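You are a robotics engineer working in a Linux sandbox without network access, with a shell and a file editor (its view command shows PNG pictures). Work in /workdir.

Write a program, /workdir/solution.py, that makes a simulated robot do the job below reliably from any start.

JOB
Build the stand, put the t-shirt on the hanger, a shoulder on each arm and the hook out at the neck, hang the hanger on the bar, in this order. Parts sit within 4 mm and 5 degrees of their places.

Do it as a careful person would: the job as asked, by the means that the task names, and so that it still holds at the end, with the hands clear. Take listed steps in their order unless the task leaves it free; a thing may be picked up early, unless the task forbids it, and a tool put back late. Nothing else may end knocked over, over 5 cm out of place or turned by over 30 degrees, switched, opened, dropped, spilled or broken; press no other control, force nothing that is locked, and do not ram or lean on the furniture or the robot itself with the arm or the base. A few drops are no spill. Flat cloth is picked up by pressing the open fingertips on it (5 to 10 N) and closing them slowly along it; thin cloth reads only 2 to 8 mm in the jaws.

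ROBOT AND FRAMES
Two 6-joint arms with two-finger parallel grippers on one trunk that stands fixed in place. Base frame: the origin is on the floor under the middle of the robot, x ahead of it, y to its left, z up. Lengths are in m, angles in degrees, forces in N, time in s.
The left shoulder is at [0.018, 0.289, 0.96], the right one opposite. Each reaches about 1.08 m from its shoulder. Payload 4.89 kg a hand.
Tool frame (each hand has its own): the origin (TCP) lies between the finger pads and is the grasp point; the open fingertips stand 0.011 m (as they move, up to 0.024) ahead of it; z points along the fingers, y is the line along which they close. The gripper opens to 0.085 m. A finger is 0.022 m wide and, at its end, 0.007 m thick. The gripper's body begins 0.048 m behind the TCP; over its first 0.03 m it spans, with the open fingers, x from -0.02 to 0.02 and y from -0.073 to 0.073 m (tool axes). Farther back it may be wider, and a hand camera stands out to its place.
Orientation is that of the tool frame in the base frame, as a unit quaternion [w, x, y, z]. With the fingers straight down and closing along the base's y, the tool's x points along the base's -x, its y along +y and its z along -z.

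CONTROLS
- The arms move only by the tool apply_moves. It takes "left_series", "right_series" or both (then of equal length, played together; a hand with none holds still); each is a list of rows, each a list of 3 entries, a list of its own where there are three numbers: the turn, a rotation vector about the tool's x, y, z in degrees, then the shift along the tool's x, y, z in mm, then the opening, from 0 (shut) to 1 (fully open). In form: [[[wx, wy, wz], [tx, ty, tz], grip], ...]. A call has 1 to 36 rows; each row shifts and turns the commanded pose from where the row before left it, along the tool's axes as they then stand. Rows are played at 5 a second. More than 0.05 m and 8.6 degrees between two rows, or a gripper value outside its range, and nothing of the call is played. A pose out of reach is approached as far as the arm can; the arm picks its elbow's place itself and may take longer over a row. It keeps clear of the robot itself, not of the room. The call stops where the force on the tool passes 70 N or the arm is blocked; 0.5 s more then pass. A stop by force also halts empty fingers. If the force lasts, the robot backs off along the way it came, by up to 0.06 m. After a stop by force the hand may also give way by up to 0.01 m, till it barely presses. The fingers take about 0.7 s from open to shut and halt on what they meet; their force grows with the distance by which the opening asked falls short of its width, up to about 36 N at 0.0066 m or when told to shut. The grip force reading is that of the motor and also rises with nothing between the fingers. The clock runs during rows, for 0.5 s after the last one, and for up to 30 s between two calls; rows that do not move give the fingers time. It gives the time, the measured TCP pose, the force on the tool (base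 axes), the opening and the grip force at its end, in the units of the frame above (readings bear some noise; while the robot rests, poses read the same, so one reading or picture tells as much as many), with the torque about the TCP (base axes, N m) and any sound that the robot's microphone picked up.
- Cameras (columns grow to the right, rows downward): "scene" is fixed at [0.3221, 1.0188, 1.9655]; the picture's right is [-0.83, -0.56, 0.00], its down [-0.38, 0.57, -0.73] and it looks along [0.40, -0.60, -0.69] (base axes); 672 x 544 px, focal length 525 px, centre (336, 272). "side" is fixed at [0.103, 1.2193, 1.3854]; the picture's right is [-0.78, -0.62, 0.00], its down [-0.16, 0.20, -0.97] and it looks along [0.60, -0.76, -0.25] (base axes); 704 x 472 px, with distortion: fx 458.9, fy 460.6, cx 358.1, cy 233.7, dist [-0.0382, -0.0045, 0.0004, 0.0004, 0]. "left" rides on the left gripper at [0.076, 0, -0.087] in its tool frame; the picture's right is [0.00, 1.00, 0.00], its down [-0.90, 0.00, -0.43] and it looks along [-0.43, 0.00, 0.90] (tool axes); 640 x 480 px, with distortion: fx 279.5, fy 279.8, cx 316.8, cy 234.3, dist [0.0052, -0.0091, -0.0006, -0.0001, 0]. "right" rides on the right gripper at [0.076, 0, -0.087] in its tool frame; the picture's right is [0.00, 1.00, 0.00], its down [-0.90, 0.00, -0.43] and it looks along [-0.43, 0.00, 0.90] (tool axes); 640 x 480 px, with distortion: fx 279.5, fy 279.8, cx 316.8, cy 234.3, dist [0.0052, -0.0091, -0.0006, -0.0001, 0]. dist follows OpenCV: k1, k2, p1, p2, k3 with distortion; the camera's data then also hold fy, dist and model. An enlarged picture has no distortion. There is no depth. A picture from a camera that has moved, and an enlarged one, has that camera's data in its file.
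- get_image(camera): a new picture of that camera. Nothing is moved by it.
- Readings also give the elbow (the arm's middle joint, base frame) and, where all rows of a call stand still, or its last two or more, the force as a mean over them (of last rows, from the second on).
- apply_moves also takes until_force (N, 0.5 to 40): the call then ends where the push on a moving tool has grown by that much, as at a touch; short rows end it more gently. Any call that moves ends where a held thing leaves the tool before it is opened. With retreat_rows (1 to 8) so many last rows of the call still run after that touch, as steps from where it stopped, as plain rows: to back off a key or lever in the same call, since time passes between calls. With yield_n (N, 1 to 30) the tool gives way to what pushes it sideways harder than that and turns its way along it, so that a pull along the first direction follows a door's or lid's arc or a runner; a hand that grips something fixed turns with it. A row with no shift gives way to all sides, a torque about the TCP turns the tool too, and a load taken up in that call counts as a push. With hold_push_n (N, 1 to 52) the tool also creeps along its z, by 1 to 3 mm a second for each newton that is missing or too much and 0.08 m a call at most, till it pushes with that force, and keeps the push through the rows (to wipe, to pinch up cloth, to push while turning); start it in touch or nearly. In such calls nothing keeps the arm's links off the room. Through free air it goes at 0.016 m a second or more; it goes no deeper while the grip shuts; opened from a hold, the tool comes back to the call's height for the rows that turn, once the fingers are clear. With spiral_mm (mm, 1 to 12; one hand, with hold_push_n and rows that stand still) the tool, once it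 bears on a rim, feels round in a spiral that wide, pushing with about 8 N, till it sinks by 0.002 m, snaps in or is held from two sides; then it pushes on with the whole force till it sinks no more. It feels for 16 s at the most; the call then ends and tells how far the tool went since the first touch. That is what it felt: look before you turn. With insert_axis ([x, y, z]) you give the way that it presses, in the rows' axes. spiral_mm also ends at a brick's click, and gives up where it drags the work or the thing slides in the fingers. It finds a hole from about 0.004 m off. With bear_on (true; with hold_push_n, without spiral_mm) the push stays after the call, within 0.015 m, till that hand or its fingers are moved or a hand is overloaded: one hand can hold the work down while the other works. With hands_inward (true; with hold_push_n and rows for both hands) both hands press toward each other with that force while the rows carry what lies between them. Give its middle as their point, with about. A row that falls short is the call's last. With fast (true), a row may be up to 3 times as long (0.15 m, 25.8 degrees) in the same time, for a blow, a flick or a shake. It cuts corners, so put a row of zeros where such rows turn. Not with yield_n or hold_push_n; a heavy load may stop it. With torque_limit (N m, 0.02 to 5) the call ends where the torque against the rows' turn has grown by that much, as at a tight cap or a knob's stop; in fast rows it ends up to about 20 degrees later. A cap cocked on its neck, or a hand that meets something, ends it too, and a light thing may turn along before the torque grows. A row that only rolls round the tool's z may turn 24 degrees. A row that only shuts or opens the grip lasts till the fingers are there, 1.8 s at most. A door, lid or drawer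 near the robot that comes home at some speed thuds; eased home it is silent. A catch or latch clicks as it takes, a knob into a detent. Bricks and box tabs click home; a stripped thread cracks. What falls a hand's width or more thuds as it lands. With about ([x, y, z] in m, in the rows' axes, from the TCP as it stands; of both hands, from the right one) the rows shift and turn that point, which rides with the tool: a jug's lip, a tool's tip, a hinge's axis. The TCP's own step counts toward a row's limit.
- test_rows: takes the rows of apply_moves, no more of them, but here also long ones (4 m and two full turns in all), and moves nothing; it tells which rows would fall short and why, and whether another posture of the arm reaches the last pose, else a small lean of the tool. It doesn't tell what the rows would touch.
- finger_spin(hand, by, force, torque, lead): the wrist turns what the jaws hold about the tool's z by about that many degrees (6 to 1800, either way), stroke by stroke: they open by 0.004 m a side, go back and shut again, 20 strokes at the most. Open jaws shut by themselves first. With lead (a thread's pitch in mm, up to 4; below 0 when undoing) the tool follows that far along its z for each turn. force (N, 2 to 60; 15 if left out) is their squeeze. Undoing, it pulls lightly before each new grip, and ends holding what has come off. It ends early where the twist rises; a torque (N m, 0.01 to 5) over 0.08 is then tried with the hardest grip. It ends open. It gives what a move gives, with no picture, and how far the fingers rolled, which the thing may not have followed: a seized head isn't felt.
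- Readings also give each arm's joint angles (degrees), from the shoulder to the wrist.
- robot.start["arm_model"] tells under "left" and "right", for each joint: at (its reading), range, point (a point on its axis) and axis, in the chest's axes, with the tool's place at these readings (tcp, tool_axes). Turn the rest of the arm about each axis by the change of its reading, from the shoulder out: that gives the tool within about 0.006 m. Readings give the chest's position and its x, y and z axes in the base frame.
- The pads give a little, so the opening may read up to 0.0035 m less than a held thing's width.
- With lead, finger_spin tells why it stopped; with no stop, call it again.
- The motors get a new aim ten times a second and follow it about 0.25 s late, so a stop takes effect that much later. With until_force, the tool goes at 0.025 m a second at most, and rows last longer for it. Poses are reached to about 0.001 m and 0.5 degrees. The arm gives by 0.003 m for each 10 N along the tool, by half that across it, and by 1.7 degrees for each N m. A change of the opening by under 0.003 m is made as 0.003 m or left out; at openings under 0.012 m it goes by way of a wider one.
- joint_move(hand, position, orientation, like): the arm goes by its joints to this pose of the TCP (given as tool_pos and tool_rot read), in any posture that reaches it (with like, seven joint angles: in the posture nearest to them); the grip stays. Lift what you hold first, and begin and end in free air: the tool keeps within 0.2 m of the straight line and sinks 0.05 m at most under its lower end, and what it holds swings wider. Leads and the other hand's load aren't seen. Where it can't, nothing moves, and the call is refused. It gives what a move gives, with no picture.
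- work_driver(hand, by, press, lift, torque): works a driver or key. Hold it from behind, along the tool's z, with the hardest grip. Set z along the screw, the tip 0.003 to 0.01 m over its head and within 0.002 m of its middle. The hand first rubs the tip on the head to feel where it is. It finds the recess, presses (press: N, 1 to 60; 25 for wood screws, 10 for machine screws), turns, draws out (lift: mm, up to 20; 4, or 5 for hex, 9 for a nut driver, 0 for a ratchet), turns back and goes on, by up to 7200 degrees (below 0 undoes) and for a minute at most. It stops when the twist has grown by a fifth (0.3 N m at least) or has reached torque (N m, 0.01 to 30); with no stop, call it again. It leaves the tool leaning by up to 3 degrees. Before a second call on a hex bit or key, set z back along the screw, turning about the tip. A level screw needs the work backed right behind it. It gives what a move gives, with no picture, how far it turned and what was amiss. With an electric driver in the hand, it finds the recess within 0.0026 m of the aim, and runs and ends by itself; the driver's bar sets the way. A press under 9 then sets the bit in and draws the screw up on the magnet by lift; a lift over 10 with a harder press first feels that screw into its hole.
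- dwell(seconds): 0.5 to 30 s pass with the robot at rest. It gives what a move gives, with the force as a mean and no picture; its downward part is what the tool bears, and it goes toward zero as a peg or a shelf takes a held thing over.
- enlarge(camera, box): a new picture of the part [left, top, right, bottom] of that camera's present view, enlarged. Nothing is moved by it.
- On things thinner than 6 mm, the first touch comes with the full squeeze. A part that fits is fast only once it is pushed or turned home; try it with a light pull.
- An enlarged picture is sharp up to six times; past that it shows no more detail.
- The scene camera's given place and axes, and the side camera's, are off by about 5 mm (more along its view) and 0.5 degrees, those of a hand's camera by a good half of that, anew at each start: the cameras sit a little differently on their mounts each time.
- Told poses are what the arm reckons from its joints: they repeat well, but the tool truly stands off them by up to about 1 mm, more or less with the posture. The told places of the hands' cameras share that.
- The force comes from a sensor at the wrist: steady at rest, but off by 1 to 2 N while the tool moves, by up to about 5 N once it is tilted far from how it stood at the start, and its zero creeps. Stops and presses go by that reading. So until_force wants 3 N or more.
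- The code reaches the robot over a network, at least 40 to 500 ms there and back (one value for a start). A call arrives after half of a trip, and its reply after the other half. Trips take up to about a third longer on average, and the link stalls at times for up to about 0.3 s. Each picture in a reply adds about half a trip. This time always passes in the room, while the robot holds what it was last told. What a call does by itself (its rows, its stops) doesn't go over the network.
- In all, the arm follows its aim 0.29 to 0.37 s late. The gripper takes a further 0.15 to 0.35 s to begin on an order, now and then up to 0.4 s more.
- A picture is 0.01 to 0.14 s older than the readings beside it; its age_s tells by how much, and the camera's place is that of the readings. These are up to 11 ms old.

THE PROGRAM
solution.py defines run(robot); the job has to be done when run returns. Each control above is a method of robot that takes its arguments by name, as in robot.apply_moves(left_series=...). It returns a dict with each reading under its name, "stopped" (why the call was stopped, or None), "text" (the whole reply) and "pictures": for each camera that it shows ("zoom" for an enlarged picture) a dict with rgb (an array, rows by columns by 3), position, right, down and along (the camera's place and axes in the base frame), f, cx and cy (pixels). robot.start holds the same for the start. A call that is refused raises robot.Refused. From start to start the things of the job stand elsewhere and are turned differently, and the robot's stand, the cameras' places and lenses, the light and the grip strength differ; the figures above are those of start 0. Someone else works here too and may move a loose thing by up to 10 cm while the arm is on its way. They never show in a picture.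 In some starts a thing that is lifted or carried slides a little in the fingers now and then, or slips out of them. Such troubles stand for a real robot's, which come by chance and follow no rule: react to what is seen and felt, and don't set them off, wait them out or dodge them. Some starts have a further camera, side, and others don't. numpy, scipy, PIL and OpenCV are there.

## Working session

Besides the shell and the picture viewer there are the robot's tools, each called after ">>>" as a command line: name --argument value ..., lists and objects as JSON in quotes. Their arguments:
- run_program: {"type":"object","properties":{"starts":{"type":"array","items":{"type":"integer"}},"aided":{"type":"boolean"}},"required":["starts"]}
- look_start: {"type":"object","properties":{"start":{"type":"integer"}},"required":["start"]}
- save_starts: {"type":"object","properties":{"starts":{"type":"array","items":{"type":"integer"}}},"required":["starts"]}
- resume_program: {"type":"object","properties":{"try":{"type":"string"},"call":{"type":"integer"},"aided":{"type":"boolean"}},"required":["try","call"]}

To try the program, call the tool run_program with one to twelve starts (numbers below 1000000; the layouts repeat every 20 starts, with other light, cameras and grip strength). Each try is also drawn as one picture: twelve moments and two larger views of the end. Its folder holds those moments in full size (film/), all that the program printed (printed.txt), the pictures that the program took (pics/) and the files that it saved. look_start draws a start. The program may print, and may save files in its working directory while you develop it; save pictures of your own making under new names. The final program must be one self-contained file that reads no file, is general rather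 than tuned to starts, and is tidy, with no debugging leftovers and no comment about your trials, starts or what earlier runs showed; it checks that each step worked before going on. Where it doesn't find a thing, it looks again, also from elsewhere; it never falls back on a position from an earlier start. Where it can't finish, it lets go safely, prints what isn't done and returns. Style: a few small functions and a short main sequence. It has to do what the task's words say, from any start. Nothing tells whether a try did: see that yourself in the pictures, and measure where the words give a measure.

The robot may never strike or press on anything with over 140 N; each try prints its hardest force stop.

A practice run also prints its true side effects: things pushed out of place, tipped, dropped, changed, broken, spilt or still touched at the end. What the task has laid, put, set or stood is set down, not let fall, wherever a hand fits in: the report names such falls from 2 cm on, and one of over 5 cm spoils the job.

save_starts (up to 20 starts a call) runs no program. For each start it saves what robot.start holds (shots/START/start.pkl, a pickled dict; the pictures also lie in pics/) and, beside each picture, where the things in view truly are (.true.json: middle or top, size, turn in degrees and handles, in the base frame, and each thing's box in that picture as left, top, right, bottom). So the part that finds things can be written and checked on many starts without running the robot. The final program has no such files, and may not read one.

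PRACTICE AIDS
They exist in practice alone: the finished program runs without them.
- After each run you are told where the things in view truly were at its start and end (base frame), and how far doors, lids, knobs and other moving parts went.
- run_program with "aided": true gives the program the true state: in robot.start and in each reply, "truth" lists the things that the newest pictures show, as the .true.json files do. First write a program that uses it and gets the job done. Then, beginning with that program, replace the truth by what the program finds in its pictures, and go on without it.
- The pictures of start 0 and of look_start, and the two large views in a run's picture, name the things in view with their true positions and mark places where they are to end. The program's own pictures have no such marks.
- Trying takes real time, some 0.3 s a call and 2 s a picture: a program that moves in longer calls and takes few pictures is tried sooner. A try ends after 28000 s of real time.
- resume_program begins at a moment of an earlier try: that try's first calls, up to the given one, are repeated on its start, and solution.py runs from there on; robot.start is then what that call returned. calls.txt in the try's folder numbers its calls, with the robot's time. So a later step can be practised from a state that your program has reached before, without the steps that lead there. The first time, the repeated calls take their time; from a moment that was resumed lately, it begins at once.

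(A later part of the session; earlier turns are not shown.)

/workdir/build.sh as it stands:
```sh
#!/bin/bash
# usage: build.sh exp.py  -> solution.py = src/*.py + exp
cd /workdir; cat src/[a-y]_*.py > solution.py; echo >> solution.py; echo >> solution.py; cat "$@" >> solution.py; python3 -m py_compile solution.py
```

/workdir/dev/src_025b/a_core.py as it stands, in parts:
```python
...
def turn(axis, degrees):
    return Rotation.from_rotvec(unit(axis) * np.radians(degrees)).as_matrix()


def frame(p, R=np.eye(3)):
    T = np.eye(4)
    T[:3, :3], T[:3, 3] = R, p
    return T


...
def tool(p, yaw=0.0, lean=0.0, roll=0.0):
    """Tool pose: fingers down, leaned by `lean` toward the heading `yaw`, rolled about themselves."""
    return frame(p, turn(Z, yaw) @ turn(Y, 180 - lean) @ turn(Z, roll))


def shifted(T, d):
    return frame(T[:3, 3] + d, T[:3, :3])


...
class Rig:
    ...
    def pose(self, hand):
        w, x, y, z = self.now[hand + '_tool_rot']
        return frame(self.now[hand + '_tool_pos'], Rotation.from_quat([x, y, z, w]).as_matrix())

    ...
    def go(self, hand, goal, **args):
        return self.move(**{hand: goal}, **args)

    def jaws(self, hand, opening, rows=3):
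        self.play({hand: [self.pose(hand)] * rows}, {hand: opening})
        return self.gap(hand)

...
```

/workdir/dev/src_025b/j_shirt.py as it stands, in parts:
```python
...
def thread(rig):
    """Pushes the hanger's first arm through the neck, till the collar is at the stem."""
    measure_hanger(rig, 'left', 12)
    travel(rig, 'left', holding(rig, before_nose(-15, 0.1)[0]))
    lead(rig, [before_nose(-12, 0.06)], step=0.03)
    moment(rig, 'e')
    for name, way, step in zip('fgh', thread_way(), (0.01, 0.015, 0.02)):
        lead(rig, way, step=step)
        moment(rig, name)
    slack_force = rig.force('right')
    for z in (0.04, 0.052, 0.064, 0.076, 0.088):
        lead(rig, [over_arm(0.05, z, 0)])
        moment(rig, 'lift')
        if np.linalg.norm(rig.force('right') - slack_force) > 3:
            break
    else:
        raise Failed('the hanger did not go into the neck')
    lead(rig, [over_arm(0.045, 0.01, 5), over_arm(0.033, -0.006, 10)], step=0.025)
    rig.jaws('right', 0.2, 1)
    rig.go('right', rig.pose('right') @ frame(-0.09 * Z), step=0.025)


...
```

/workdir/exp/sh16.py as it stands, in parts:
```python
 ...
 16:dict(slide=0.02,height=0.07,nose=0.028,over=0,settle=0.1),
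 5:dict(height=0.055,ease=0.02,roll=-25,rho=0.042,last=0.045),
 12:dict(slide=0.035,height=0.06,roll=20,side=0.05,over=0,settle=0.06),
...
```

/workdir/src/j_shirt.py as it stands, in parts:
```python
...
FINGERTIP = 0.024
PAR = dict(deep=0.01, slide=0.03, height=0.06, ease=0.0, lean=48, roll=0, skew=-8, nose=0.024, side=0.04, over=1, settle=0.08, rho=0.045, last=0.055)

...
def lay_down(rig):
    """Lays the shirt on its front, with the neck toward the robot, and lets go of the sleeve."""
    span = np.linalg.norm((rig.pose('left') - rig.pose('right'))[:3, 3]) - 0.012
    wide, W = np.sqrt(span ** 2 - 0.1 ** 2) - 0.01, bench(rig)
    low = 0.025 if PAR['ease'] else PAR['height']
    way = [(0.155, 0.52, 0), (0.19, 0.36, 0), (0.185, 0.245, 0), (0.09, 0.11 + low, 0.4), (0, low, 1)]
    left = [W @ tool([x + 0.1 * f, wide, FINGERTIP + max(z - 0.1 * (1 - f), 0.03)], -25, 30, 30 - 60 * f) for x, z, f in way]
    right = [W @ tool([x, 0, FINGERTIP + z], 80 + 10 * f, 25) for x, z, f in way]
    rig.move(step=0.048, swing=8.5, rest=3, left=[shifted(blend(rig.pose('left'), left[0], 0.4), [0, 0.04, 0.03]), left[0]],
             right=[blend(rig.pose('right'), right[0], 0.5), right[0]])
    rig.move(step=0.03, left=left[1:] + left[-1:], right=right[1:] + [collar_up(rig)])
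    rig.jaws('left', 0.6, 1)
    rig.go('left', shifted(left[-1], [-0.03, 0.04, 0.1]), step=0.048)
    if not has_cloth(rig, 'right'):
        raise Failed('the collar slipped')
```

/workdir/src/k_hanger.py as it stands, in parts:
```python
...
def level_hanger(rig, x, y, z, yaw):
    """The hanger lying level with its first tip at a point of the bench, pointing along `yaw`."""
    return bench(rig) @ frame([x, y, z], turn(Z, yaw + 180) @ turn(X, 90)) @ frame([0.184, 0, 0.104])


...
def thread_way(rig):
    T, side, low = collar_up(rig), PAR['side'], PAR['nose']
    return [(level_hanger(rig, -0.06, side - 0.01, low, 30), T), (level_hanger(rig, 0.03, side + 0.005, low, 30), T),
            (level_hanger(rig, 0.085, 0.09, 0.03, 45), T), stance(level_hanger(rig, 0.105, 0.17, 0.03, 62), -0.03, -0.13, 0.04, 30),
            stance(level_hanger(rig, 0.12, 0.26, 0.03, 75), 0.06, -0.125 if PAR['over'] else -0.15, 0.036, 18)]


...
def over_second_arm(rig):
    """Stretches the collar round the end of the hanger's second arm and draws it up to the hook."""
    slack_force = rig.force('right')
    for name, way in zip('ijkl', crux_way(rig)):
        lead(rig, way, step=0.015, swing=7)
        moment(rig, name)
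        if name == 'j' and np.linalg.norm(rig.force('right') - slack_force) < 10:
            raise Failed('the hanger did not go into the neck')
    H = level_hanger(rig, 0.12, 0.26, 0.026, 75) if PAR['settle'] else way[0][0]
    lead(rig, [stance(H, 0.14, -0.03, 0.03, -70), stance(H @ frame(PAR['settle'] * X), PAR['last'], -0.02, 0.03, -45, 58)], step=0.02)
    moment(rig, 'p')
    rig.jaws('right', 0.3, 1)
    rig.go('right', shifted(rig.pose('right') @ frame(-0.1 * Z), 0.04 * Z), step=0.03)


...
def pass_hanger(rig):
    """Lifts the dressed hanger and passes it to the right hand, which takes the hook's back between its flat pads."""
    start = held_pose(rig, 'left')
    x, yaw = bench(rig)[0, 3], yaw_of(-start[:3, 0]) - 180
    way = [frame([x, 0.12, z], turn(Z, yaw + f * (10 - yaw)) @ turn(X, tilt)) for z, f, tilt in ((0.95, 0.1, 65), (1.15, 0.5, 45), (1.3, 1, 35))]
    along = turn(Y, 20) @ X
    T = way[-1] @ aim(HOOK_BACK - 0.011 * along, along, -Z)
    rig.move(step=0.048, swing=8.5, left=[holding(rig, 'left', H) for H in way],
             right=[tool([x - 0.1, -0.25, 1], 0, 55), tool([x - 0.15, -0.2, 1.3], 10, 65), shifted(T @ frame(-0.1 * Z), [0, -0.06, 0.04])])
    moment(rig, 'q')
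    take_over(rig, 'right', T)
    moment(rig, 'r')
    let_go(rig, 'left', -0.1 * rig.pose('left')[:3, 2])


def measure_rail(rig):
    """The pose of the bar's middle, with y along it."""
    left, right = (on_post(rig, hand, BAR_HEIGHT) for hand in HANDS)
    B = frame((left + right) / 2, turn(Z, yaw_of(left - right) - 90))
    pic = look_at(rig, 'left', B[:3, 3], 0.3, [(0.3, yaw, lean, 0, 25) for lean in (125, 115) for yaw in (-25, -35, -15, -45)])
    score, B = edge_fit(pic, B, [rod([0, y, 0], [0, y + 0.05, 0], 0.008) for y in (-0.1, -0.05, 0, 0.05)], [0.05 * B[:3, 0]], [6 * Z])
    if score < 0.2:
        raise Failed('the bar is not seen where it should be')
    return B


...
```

```bash
cd /workdir && python3 - <<'E'
s=open('src/k_hanger.py').read()
s=s.replace("(level_hanger(rig, 0.085, 0.09, 0.03, 45), T), stance","(level_hanger(rig, 0.085, 0.09, 0.03, 45), shifted(T, (0.03 - PAR['ease']) * X)), stance")
s=s.replace("PAR['last'], -0.02, 0.03, -45, 58)","PAR['last'], -0.02, 0.03, -35, 54)")
s=s.replace("""[frame([x, 0.12, z], turn(Z, yaw + f * (10 - yaw)) @ turn(X, tilt)) for z, f, tilt in ((0.95, 0.1, 65), (1.15, 0.5, 45), (1.3, 1, 35))]""",
"""[frame([x, 0.1 - 0.1 * f, z], turn(Z, yaw + f * (20 - yaw)) @ turn(X, tilt)) for z, f, tilt in ((0.92, 0.1, 70), (1.15, 0.5, 55), (1.3, 1, 50))]""")
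s=s.replace("[tool([x - 0.1, -0.25, 1], 0, 55), tool([x - 0.15, -0.2, 1.3], 10, 65), shifted(T @ frame(-0.1 * Z), [0, -0.06, 0.04])]","[tool([0.55, -0.25, 1], 15, 55), tool([0.5, -0.25, 1.3], 20, 65), shifted(T @ frame(-0.07 * Z), [0, -0.03, 0.02])]")
s=s.replace("[(0.3, yaw, lean, 0, 25) for lean in (125, 115) for yaw in (-25, -35, -15, -45)]","[(distance, yaw, lean, 0, 25) for lean in (125, 115) for distance in (0.3, 0.42, 0.55) for yaw in (-25, -35, -45, -55)]")
open('src/k_hanger.py','w').write(s)
s=open('src/j_shirt.py').read()
s=s.replace("80 + 10 * f, 25) for","70 + 20 * f, 45 - 15 * f) for")
open('src/j_shirt.py','w').write(s)
s=open('exp/sh16.py').read()
s=s.replace("last=0.045","last=0.05")
open('exp/sh16.py','w').write(s)
E
./build.sh exp/dev.py exp/as2.py exp/sh16.py; python3 dev/fake.py 1 2 6 18 0 10 11 16 5 12 13 4 14 19 2>&1 | sed 's/CLOSE/C/g'
```

```text
1 ok 196.2 calls 86 cpu 1 <b 102> <d 105> haL-0/102r <e 142> <f 144> <h 146> <i 149> <j 152> <k 154> <l 156> C 0.003 left 1 7; <p 158> C 0.003 right 1 0; C -0.03 right 2 4; C -0.015 right 2 0; <q 166> haR46/70 <r 171> <s 190> C -0.009 right 0 12; <t 193> C -0.009 right 0 0; C 0.012 right 0 0; 
2 ok 194.0 calls 86 cpu 1 <b 99> <d 102> haL-2/116r <e 139> C 0.01 left 1 8; <f 142> C 0.007 left 1 0; <h 144> <i 147> <j 149> <k 151> <l 154> C 0.002 left 1 6; <p 156> C 0.002 right 1 0; C -0.003 right 1 0; <q 163> haR46/70 <r 169> <s 188> C -0.009 right 0 12; <t 191> C -0.009 right 0 0; C 0.012 right 0 0; 
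6 ok 187.2 calls 82 cpu 1 <b 92> <d 96> haL-1/106r <e 132> <f 135> <h 137> <i 140> <j 142> <k 145> <l 147> C 0.001 left 1 6; <p 149> C 0.001 right 1 0; C -0.004 right 1 1; <q 156> haR46/70 <r 162> <s 181> C -0.009 right 0 12; <t 184> C -0.009 right 0 0; C 0.012 right 0 0; 
18 ok 191.0 calls 86 cpu 1 <b 100> <d 103> haL0/96r C 0.01 left 0 1; <e 136> <f 139> <h 141> <i 144> <j 146> <k 149> <l 151> C -0.003 left 1 6; <p 153> C -0.003 right 1 0; C -0.01 right 1 1; <q 160> haR46/70 <r 166> <s 185> C -0.009 right 0 12; <t 188> C -0.009 right 0 0; C 0.012 right 0 0; 
0 ok 195.5 calls 87 cpu 1 <b 100> <d 103> C 0.009 left 0 5; haL0/96r C 0.003 left 2 0; <e 141> <f 144> <h 146> <i 149> <j 151> <k 153> <l 155> C -0.003 left 1 6; <p 158> C -0.003 right 1 0; C -0.01 right 1 1; <q 165> haR46/70 <r 171> <s 189> C -0.009 right 0 12; <t 193> C -0.009 right 0 0; C 0.012 right 0 0; 
10 ok 196.5 calls 87 cpu 1 <b 102> <d 105> haL-0/104r <e 142> <f 145> <h 147> <i 150> <j 152> <k 154> <l 157> C 0.001 left 1 6; <p 159> C 0.001 right 1 0; C -0.004 right 1 1; <q 167> haR46/70 <r 172> <s 190> C -0.009 right 0 12; <t 194> C -0.009 right 0 0; C 0.012 right 0 0; 
11 ok 200.1 calls 91 cpu 1 <b 105> <d 108> haL0/96r <e 146> <f 148> <h 150> <i 153> <j 156> <k 158> <l 160> C -0.003 left 1 6; <p 162> C -0.003 right 1 0; C -0.01 right 1 1; <q 170> haR46/70 <r 175> <s 194> C -0.009 right 0 12; <t 197> C -0.009 right 0 0; C 0.012 right 0 0; 
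16 ok 203.6 calls 90 cpu 1 <b 110> <d 114> haL0/98r <e 150> <f 152> <h 154> <i 157> <j 160> <k 162> <l 164> C -0.002 left 1 7; <p 166> C -0.002 right 1 0; C -0.008 right 1 1; <q 174> haR46/70 <r 179> <s 198> C -0.009 right 0 12; <t 201> C -0.009 right 0 0; C 0.012 right 0 0; 
5 ok 195.2 calls 86 cpu 1 <b 101> <d 104> haL0/96r <e 140> <f 143> <h 145> <i 148> <j 151> <k 153> <l 155> C -0.003 left 1 8; <p 158> C -0.003 right 1 0; C -0.01 right 1 1; <q 165> haR46/70 <r 170> <s 189> C -0.009 right 0 12; <t 192> C -0.009 right 0 0; C 0.012 right 0 0; 
12 ok 202.1 calls 91 cpu 1 <b 106> <d 110> haL-1/108r <e 148> C 0.012 left 1 8; <f 150> C 0.008 left 1 1; <h 152> <i 156> <j 158> <k 160> <l 162> C 0.001 left 1 7; <p 164> C 0.001 right 1 0; C -0.004 right 1 1; <q 172> haR46/70 <r 177> <s 196> C -0.009 right 0 12; <t 199> C -0.009 right 0 0; C 0.012 right 0 0; 
13 ok 192.0 calls 86 cpu 1 <b 100> <d 103> haL-1/106r <e 137> C 0.014 left 1 8; <f 140> C 0.009 left 1 0; <h 142> <i 145> <j 148> <k 150> <l 152> C 0.001 left 1 7; <p 154> C 0.001 right 1 0; C -0.004 right 1 1; <q 162> haR46/70 <r 167> <s 186> C -0.009 right 0 12; <t 189> C -0.009 right 0 0; C 0.012 right 0 0; 
4 ok 193.0 calls 86 cpu 1 <b 99> <d 102> haL-1/112r <e 138> C 0.008 left 1 8; <f 141> C 0.002 left 1 0; <h 143> <i 146> <j 149> <k 151> <l 153> C 0.001 left 1 7; <p 155> C 0.001 right 1 0; C -0.003 right 1 1; <q 163> haR46/70 <r 168> <s 187> C -0.009 right 0 12; <t 190> C -0.009 right 0 0; C 0.012 right 0 0; 
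14 ok 201.9 calls 91 cpu 1 <b 106> <d 109> haL-0/100r <e 147> <f 150> <h 152> <i 155> <j 158> <k 160> <l 162> C -0.0 left 1 7; <p 164> C -0.0 right 1 0; C -0.005 right 1 1; <q 172> haR46/70 <r 178> <s 196> C -0.01 right 0 12; <t 199> C -0.01 right 0 0; C 0.007 right 0 0; 
19 ok 195.9 calls 87 cpu 1 <b 100> <d 104> haL-0/102r <e 141> <f 144> <h 146> <i 149> <j 151> <k 154> <l 156> C 0.001 left 1 7; <p 158> C 0.001 right 1 0; C -0.003 right 1 1; <q 165> haR46/70 <r 171> <s 190> C -0.009 right 0 12; <t 193> C -0.009 right 0 0; C 0.012 right 0 0; 
```

```bash
cd /workdir && python3 - <<'E'
s=open('src/k_hanger.py').read()
s=s.replace("""    rig.jaws('right', 0.3, 1)
    rig.go('right', shifted(rig.pose('right') @ frame(-0.1 * Z), 0.04 * Z), step=0.03)""","""    rig.jaws('right', 0.2, 1)
    rig.go('right', shifted(rig.pose('right') @ frame(-0.07 * Z), 0.03 * H[:3, 0]), step=0.03)""")
s=s.replace("tool([0.55, -0.25, 1], 15, 55)","tool([0.58, -0.25, 1], 35, 45)")
open('src/k_hanger.py','w').write(s)
E
./build.sh exp/dev.py exp/as2.py exp/sh16.py; python3 dev/fake.py 1 0 3 2>&1 | sed 's/CLOSE/C/g'; cat exp/as0.py; ./build.sh exp/as0.py; time python3 dev/fake.py 0 4 6 19 1 13 2>&1 | cut -c1-700
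```

```text
1 ok 196.4 calls 86 cpu 1 <b 102> <d 105> haL-0/102r <e 142> <f 144> <h 146> <i 149> <j 152> <k 154> <l 156> C 0.003 left 1 7; <p 158> C 0.003 right 1 0; C -0.026 right 2 3; C -0.008 right 2 0; <q 166> haR46/70 <r 171> <s 190> C -0.009 right 0 12; <t 194> C -0.009 right 0 0; C 0.012 right 0 0; 
0 ok 195.3 calls 87 cpu 1 <b 100> <d 103> C 0.004 left 0 5; haL0/96r C 0.004 left 2 0; <e 141> <f 144> <h 146> <i 149> <j 151> <k 153> <l 155> C -0.002 left 1 7; <p 158> C -0.002 right 1 0; C -0.025 right 2 3; C -0.009 right 2 0; <q 165> haR46/70 <r 171> <s 189> C -0.009 right 0 12; <t 192> C -0.009 right 0 0; C 0.012 right 0 0; 
3 ok 185.0 calls 82 cpu 1 <b 92> <d 96> haL-0/102r <e 131> <f 133> <h 136> <i 139> <j 141> <k 143> <l 145> C 0.003 left 1 7; <p 148> C 0.003 right 1 0; C 0.007 right 1 0; <q 155> haR46/70 <r 160> <s 179> C -0.009 right 0 12; <t 182> C -0.009 right 0 0; C 0.012 right 0 0; 
def run(robot):
    build_stand(Rig(robot))
0 ok 716.5 calls 277 cpu 4 tuL167/60 v61^25/18^10 tuR127/60 v-65^25/-15^10 joL60/40 v-9^39/63^25 joR60/40 v22^39/-56^25 tuR127/60 tuL187/60 v61^25/22^-12 tuR127/60 v-60^25/-16^-12 hoR27/20 hoL4/90 v20^12/73^10 hoL27/20 hoR4/90 v-30^12/-75^-12 heR49/15 heL15/90 v-9^-26/64^10 heL49/15 heR15/90 v22^-26/-65^25 baR12/0 baL8/90 v-39^15 v62^25/17^-12 knL16/90 v-9^-23/64^10 the left knob did not click
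knR16/90 v22^-23/-60^25 the right knob did not click

4 ok 737.6 calls 294 cpu 4 tuR127/60 tuL187/60 v61^25/8^10 tuR127/60 v-65^25/-15^10 joL60/40 v-11^39/63^25 joR60/40 v18^39/-56^25 tuR127/60 tuL187/60 v61^25/22^-12 tuR127/60 v-60^25/-16^-12 hoL27/20 RELAY hoR27/20 hoL4/90 v26^12/73^-12 hoL27/20 hoR4/90 v-24^12/-75^-12 heR49/15 heL15/90 v-11^-26/64^10 heL49/15 heR15/90 v18^-26/-65^25 baR12/0 baL8/90 v-33^15 v62^25/17^-12 knL16/90 v-11^-23/64^10 the left knob did not click
knR20/75 v18^-7/-60^25 the right knob did not click

6 ok 711.3 calls 283 cpu 4 tuR127/60 tuL187/60 v61^25/8^10 tuR127/60 v-65^25/-25^10 joL60/40 v-18^39/63^25 joR60/40 v10^39/-56^25 tuR127/60 tuL187/60 v61^25/22^-12 tuR127/60 v-60^25/-16^-12 hoR25/0 hoL4/90 v30^12/73^-12 hoL27/20 hoR4/90 v-20^12/-75^10 heR49/15 heL15/90 v-18^-26/64^25 heL49/15 heR15/90 v10^-26/-65^10 baR12/0 baL8/90 v-29^15 v62^10/7^25 knL16/90 v-18^-23/64^10 the left knob did not click
knR16/90 v10^-23/-60^10 the right knob did not click

19 ok 734.1 calls 283 cpu 6 tuR111/75 tuL167/60 v61^25/8^10 tuR146/75r v-65^25/-15^10 joL60/40 v-18^39/63^25 joR60/40 v10^39/-56^25 tuR126/75 tuL187/60 v61^25/22^-12 tuR126/75 v-60^25/-16^-12 hoR25/0 hoL4/90 v24^12/73^-12 hoL27/20 hoR4/90 v-26^12/-75^-12 heR49/15 heL15/90 v-18^-26/64^25 heL49/15 heR15/90 v10^-26/-65^10 baR12/0 baL8/90 v-35^15 v62^25/17^-12 knL16/90 v-18^-23/64^10 the left knob did not click
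knR20/75 v10^-7/-60^10 the right knob did not click

1 ok 736.2 calls 286 cpu 4 tuR127/60 tuL187/60 v61^25/8^10 tuR127/60 v-65^25/-35^10 joL60/40 v-28^39/63^25 joR60/40 v2^39/-56^10 tuR127/60 tuL187/60 v61^25/22^-12 tuR127/60 v-60^25/-16^-12 hoR27/20 hoL4/90 v25^12/73^-12 hoL25/0 hoR4/90 v-25^12/-75^-12 heR49/15 heL15/90 v-28^-26/64^25 heL49/15 heR15/90 v2^-26/-65^10 baR12/0 baL8/90 v-34^15 v62^25/17^-12 knL16/90 v-28^-23/64^25 the left knob did not click
knR16/90 v2^-23/-60^10 the right knob did not click

13 ok 714.1 calls 283 cpu 5 tuR126/75 tuL187/60 v61^25/8^10 tuR205/90 v-65^25/-15^10 joL60/40 v-18^39/63^25 joR60/40 v10^39/-56^25 tuR126/75 tuL187/60 v61^25/22^-12 tuR126/75 v-60^25/-16^-12 hoR27/20 hoL4/90 v24^12/73^-12 hoL27/20 hoR4/90 v-26^12/-75^-12 heR49/15 heL15/90 v-18^-26/64^25 heL49/15 heR15/90 v10^-26/-65^10 baR12/0 baL8/90 v-35^15 v62^25/17^-12 knL16/90 v-18^-23/64^10 the left knob did not click
knR16/90 v10^-23/-60^10 the right knob did not click

real	0m28.163s
user	0m28.151s
sys	0m0.055s
```

```bash
cd /workdir && ./build.sh exp/dev.py exp/as2.py exp/sh16.py
```

```text
(no output)
```

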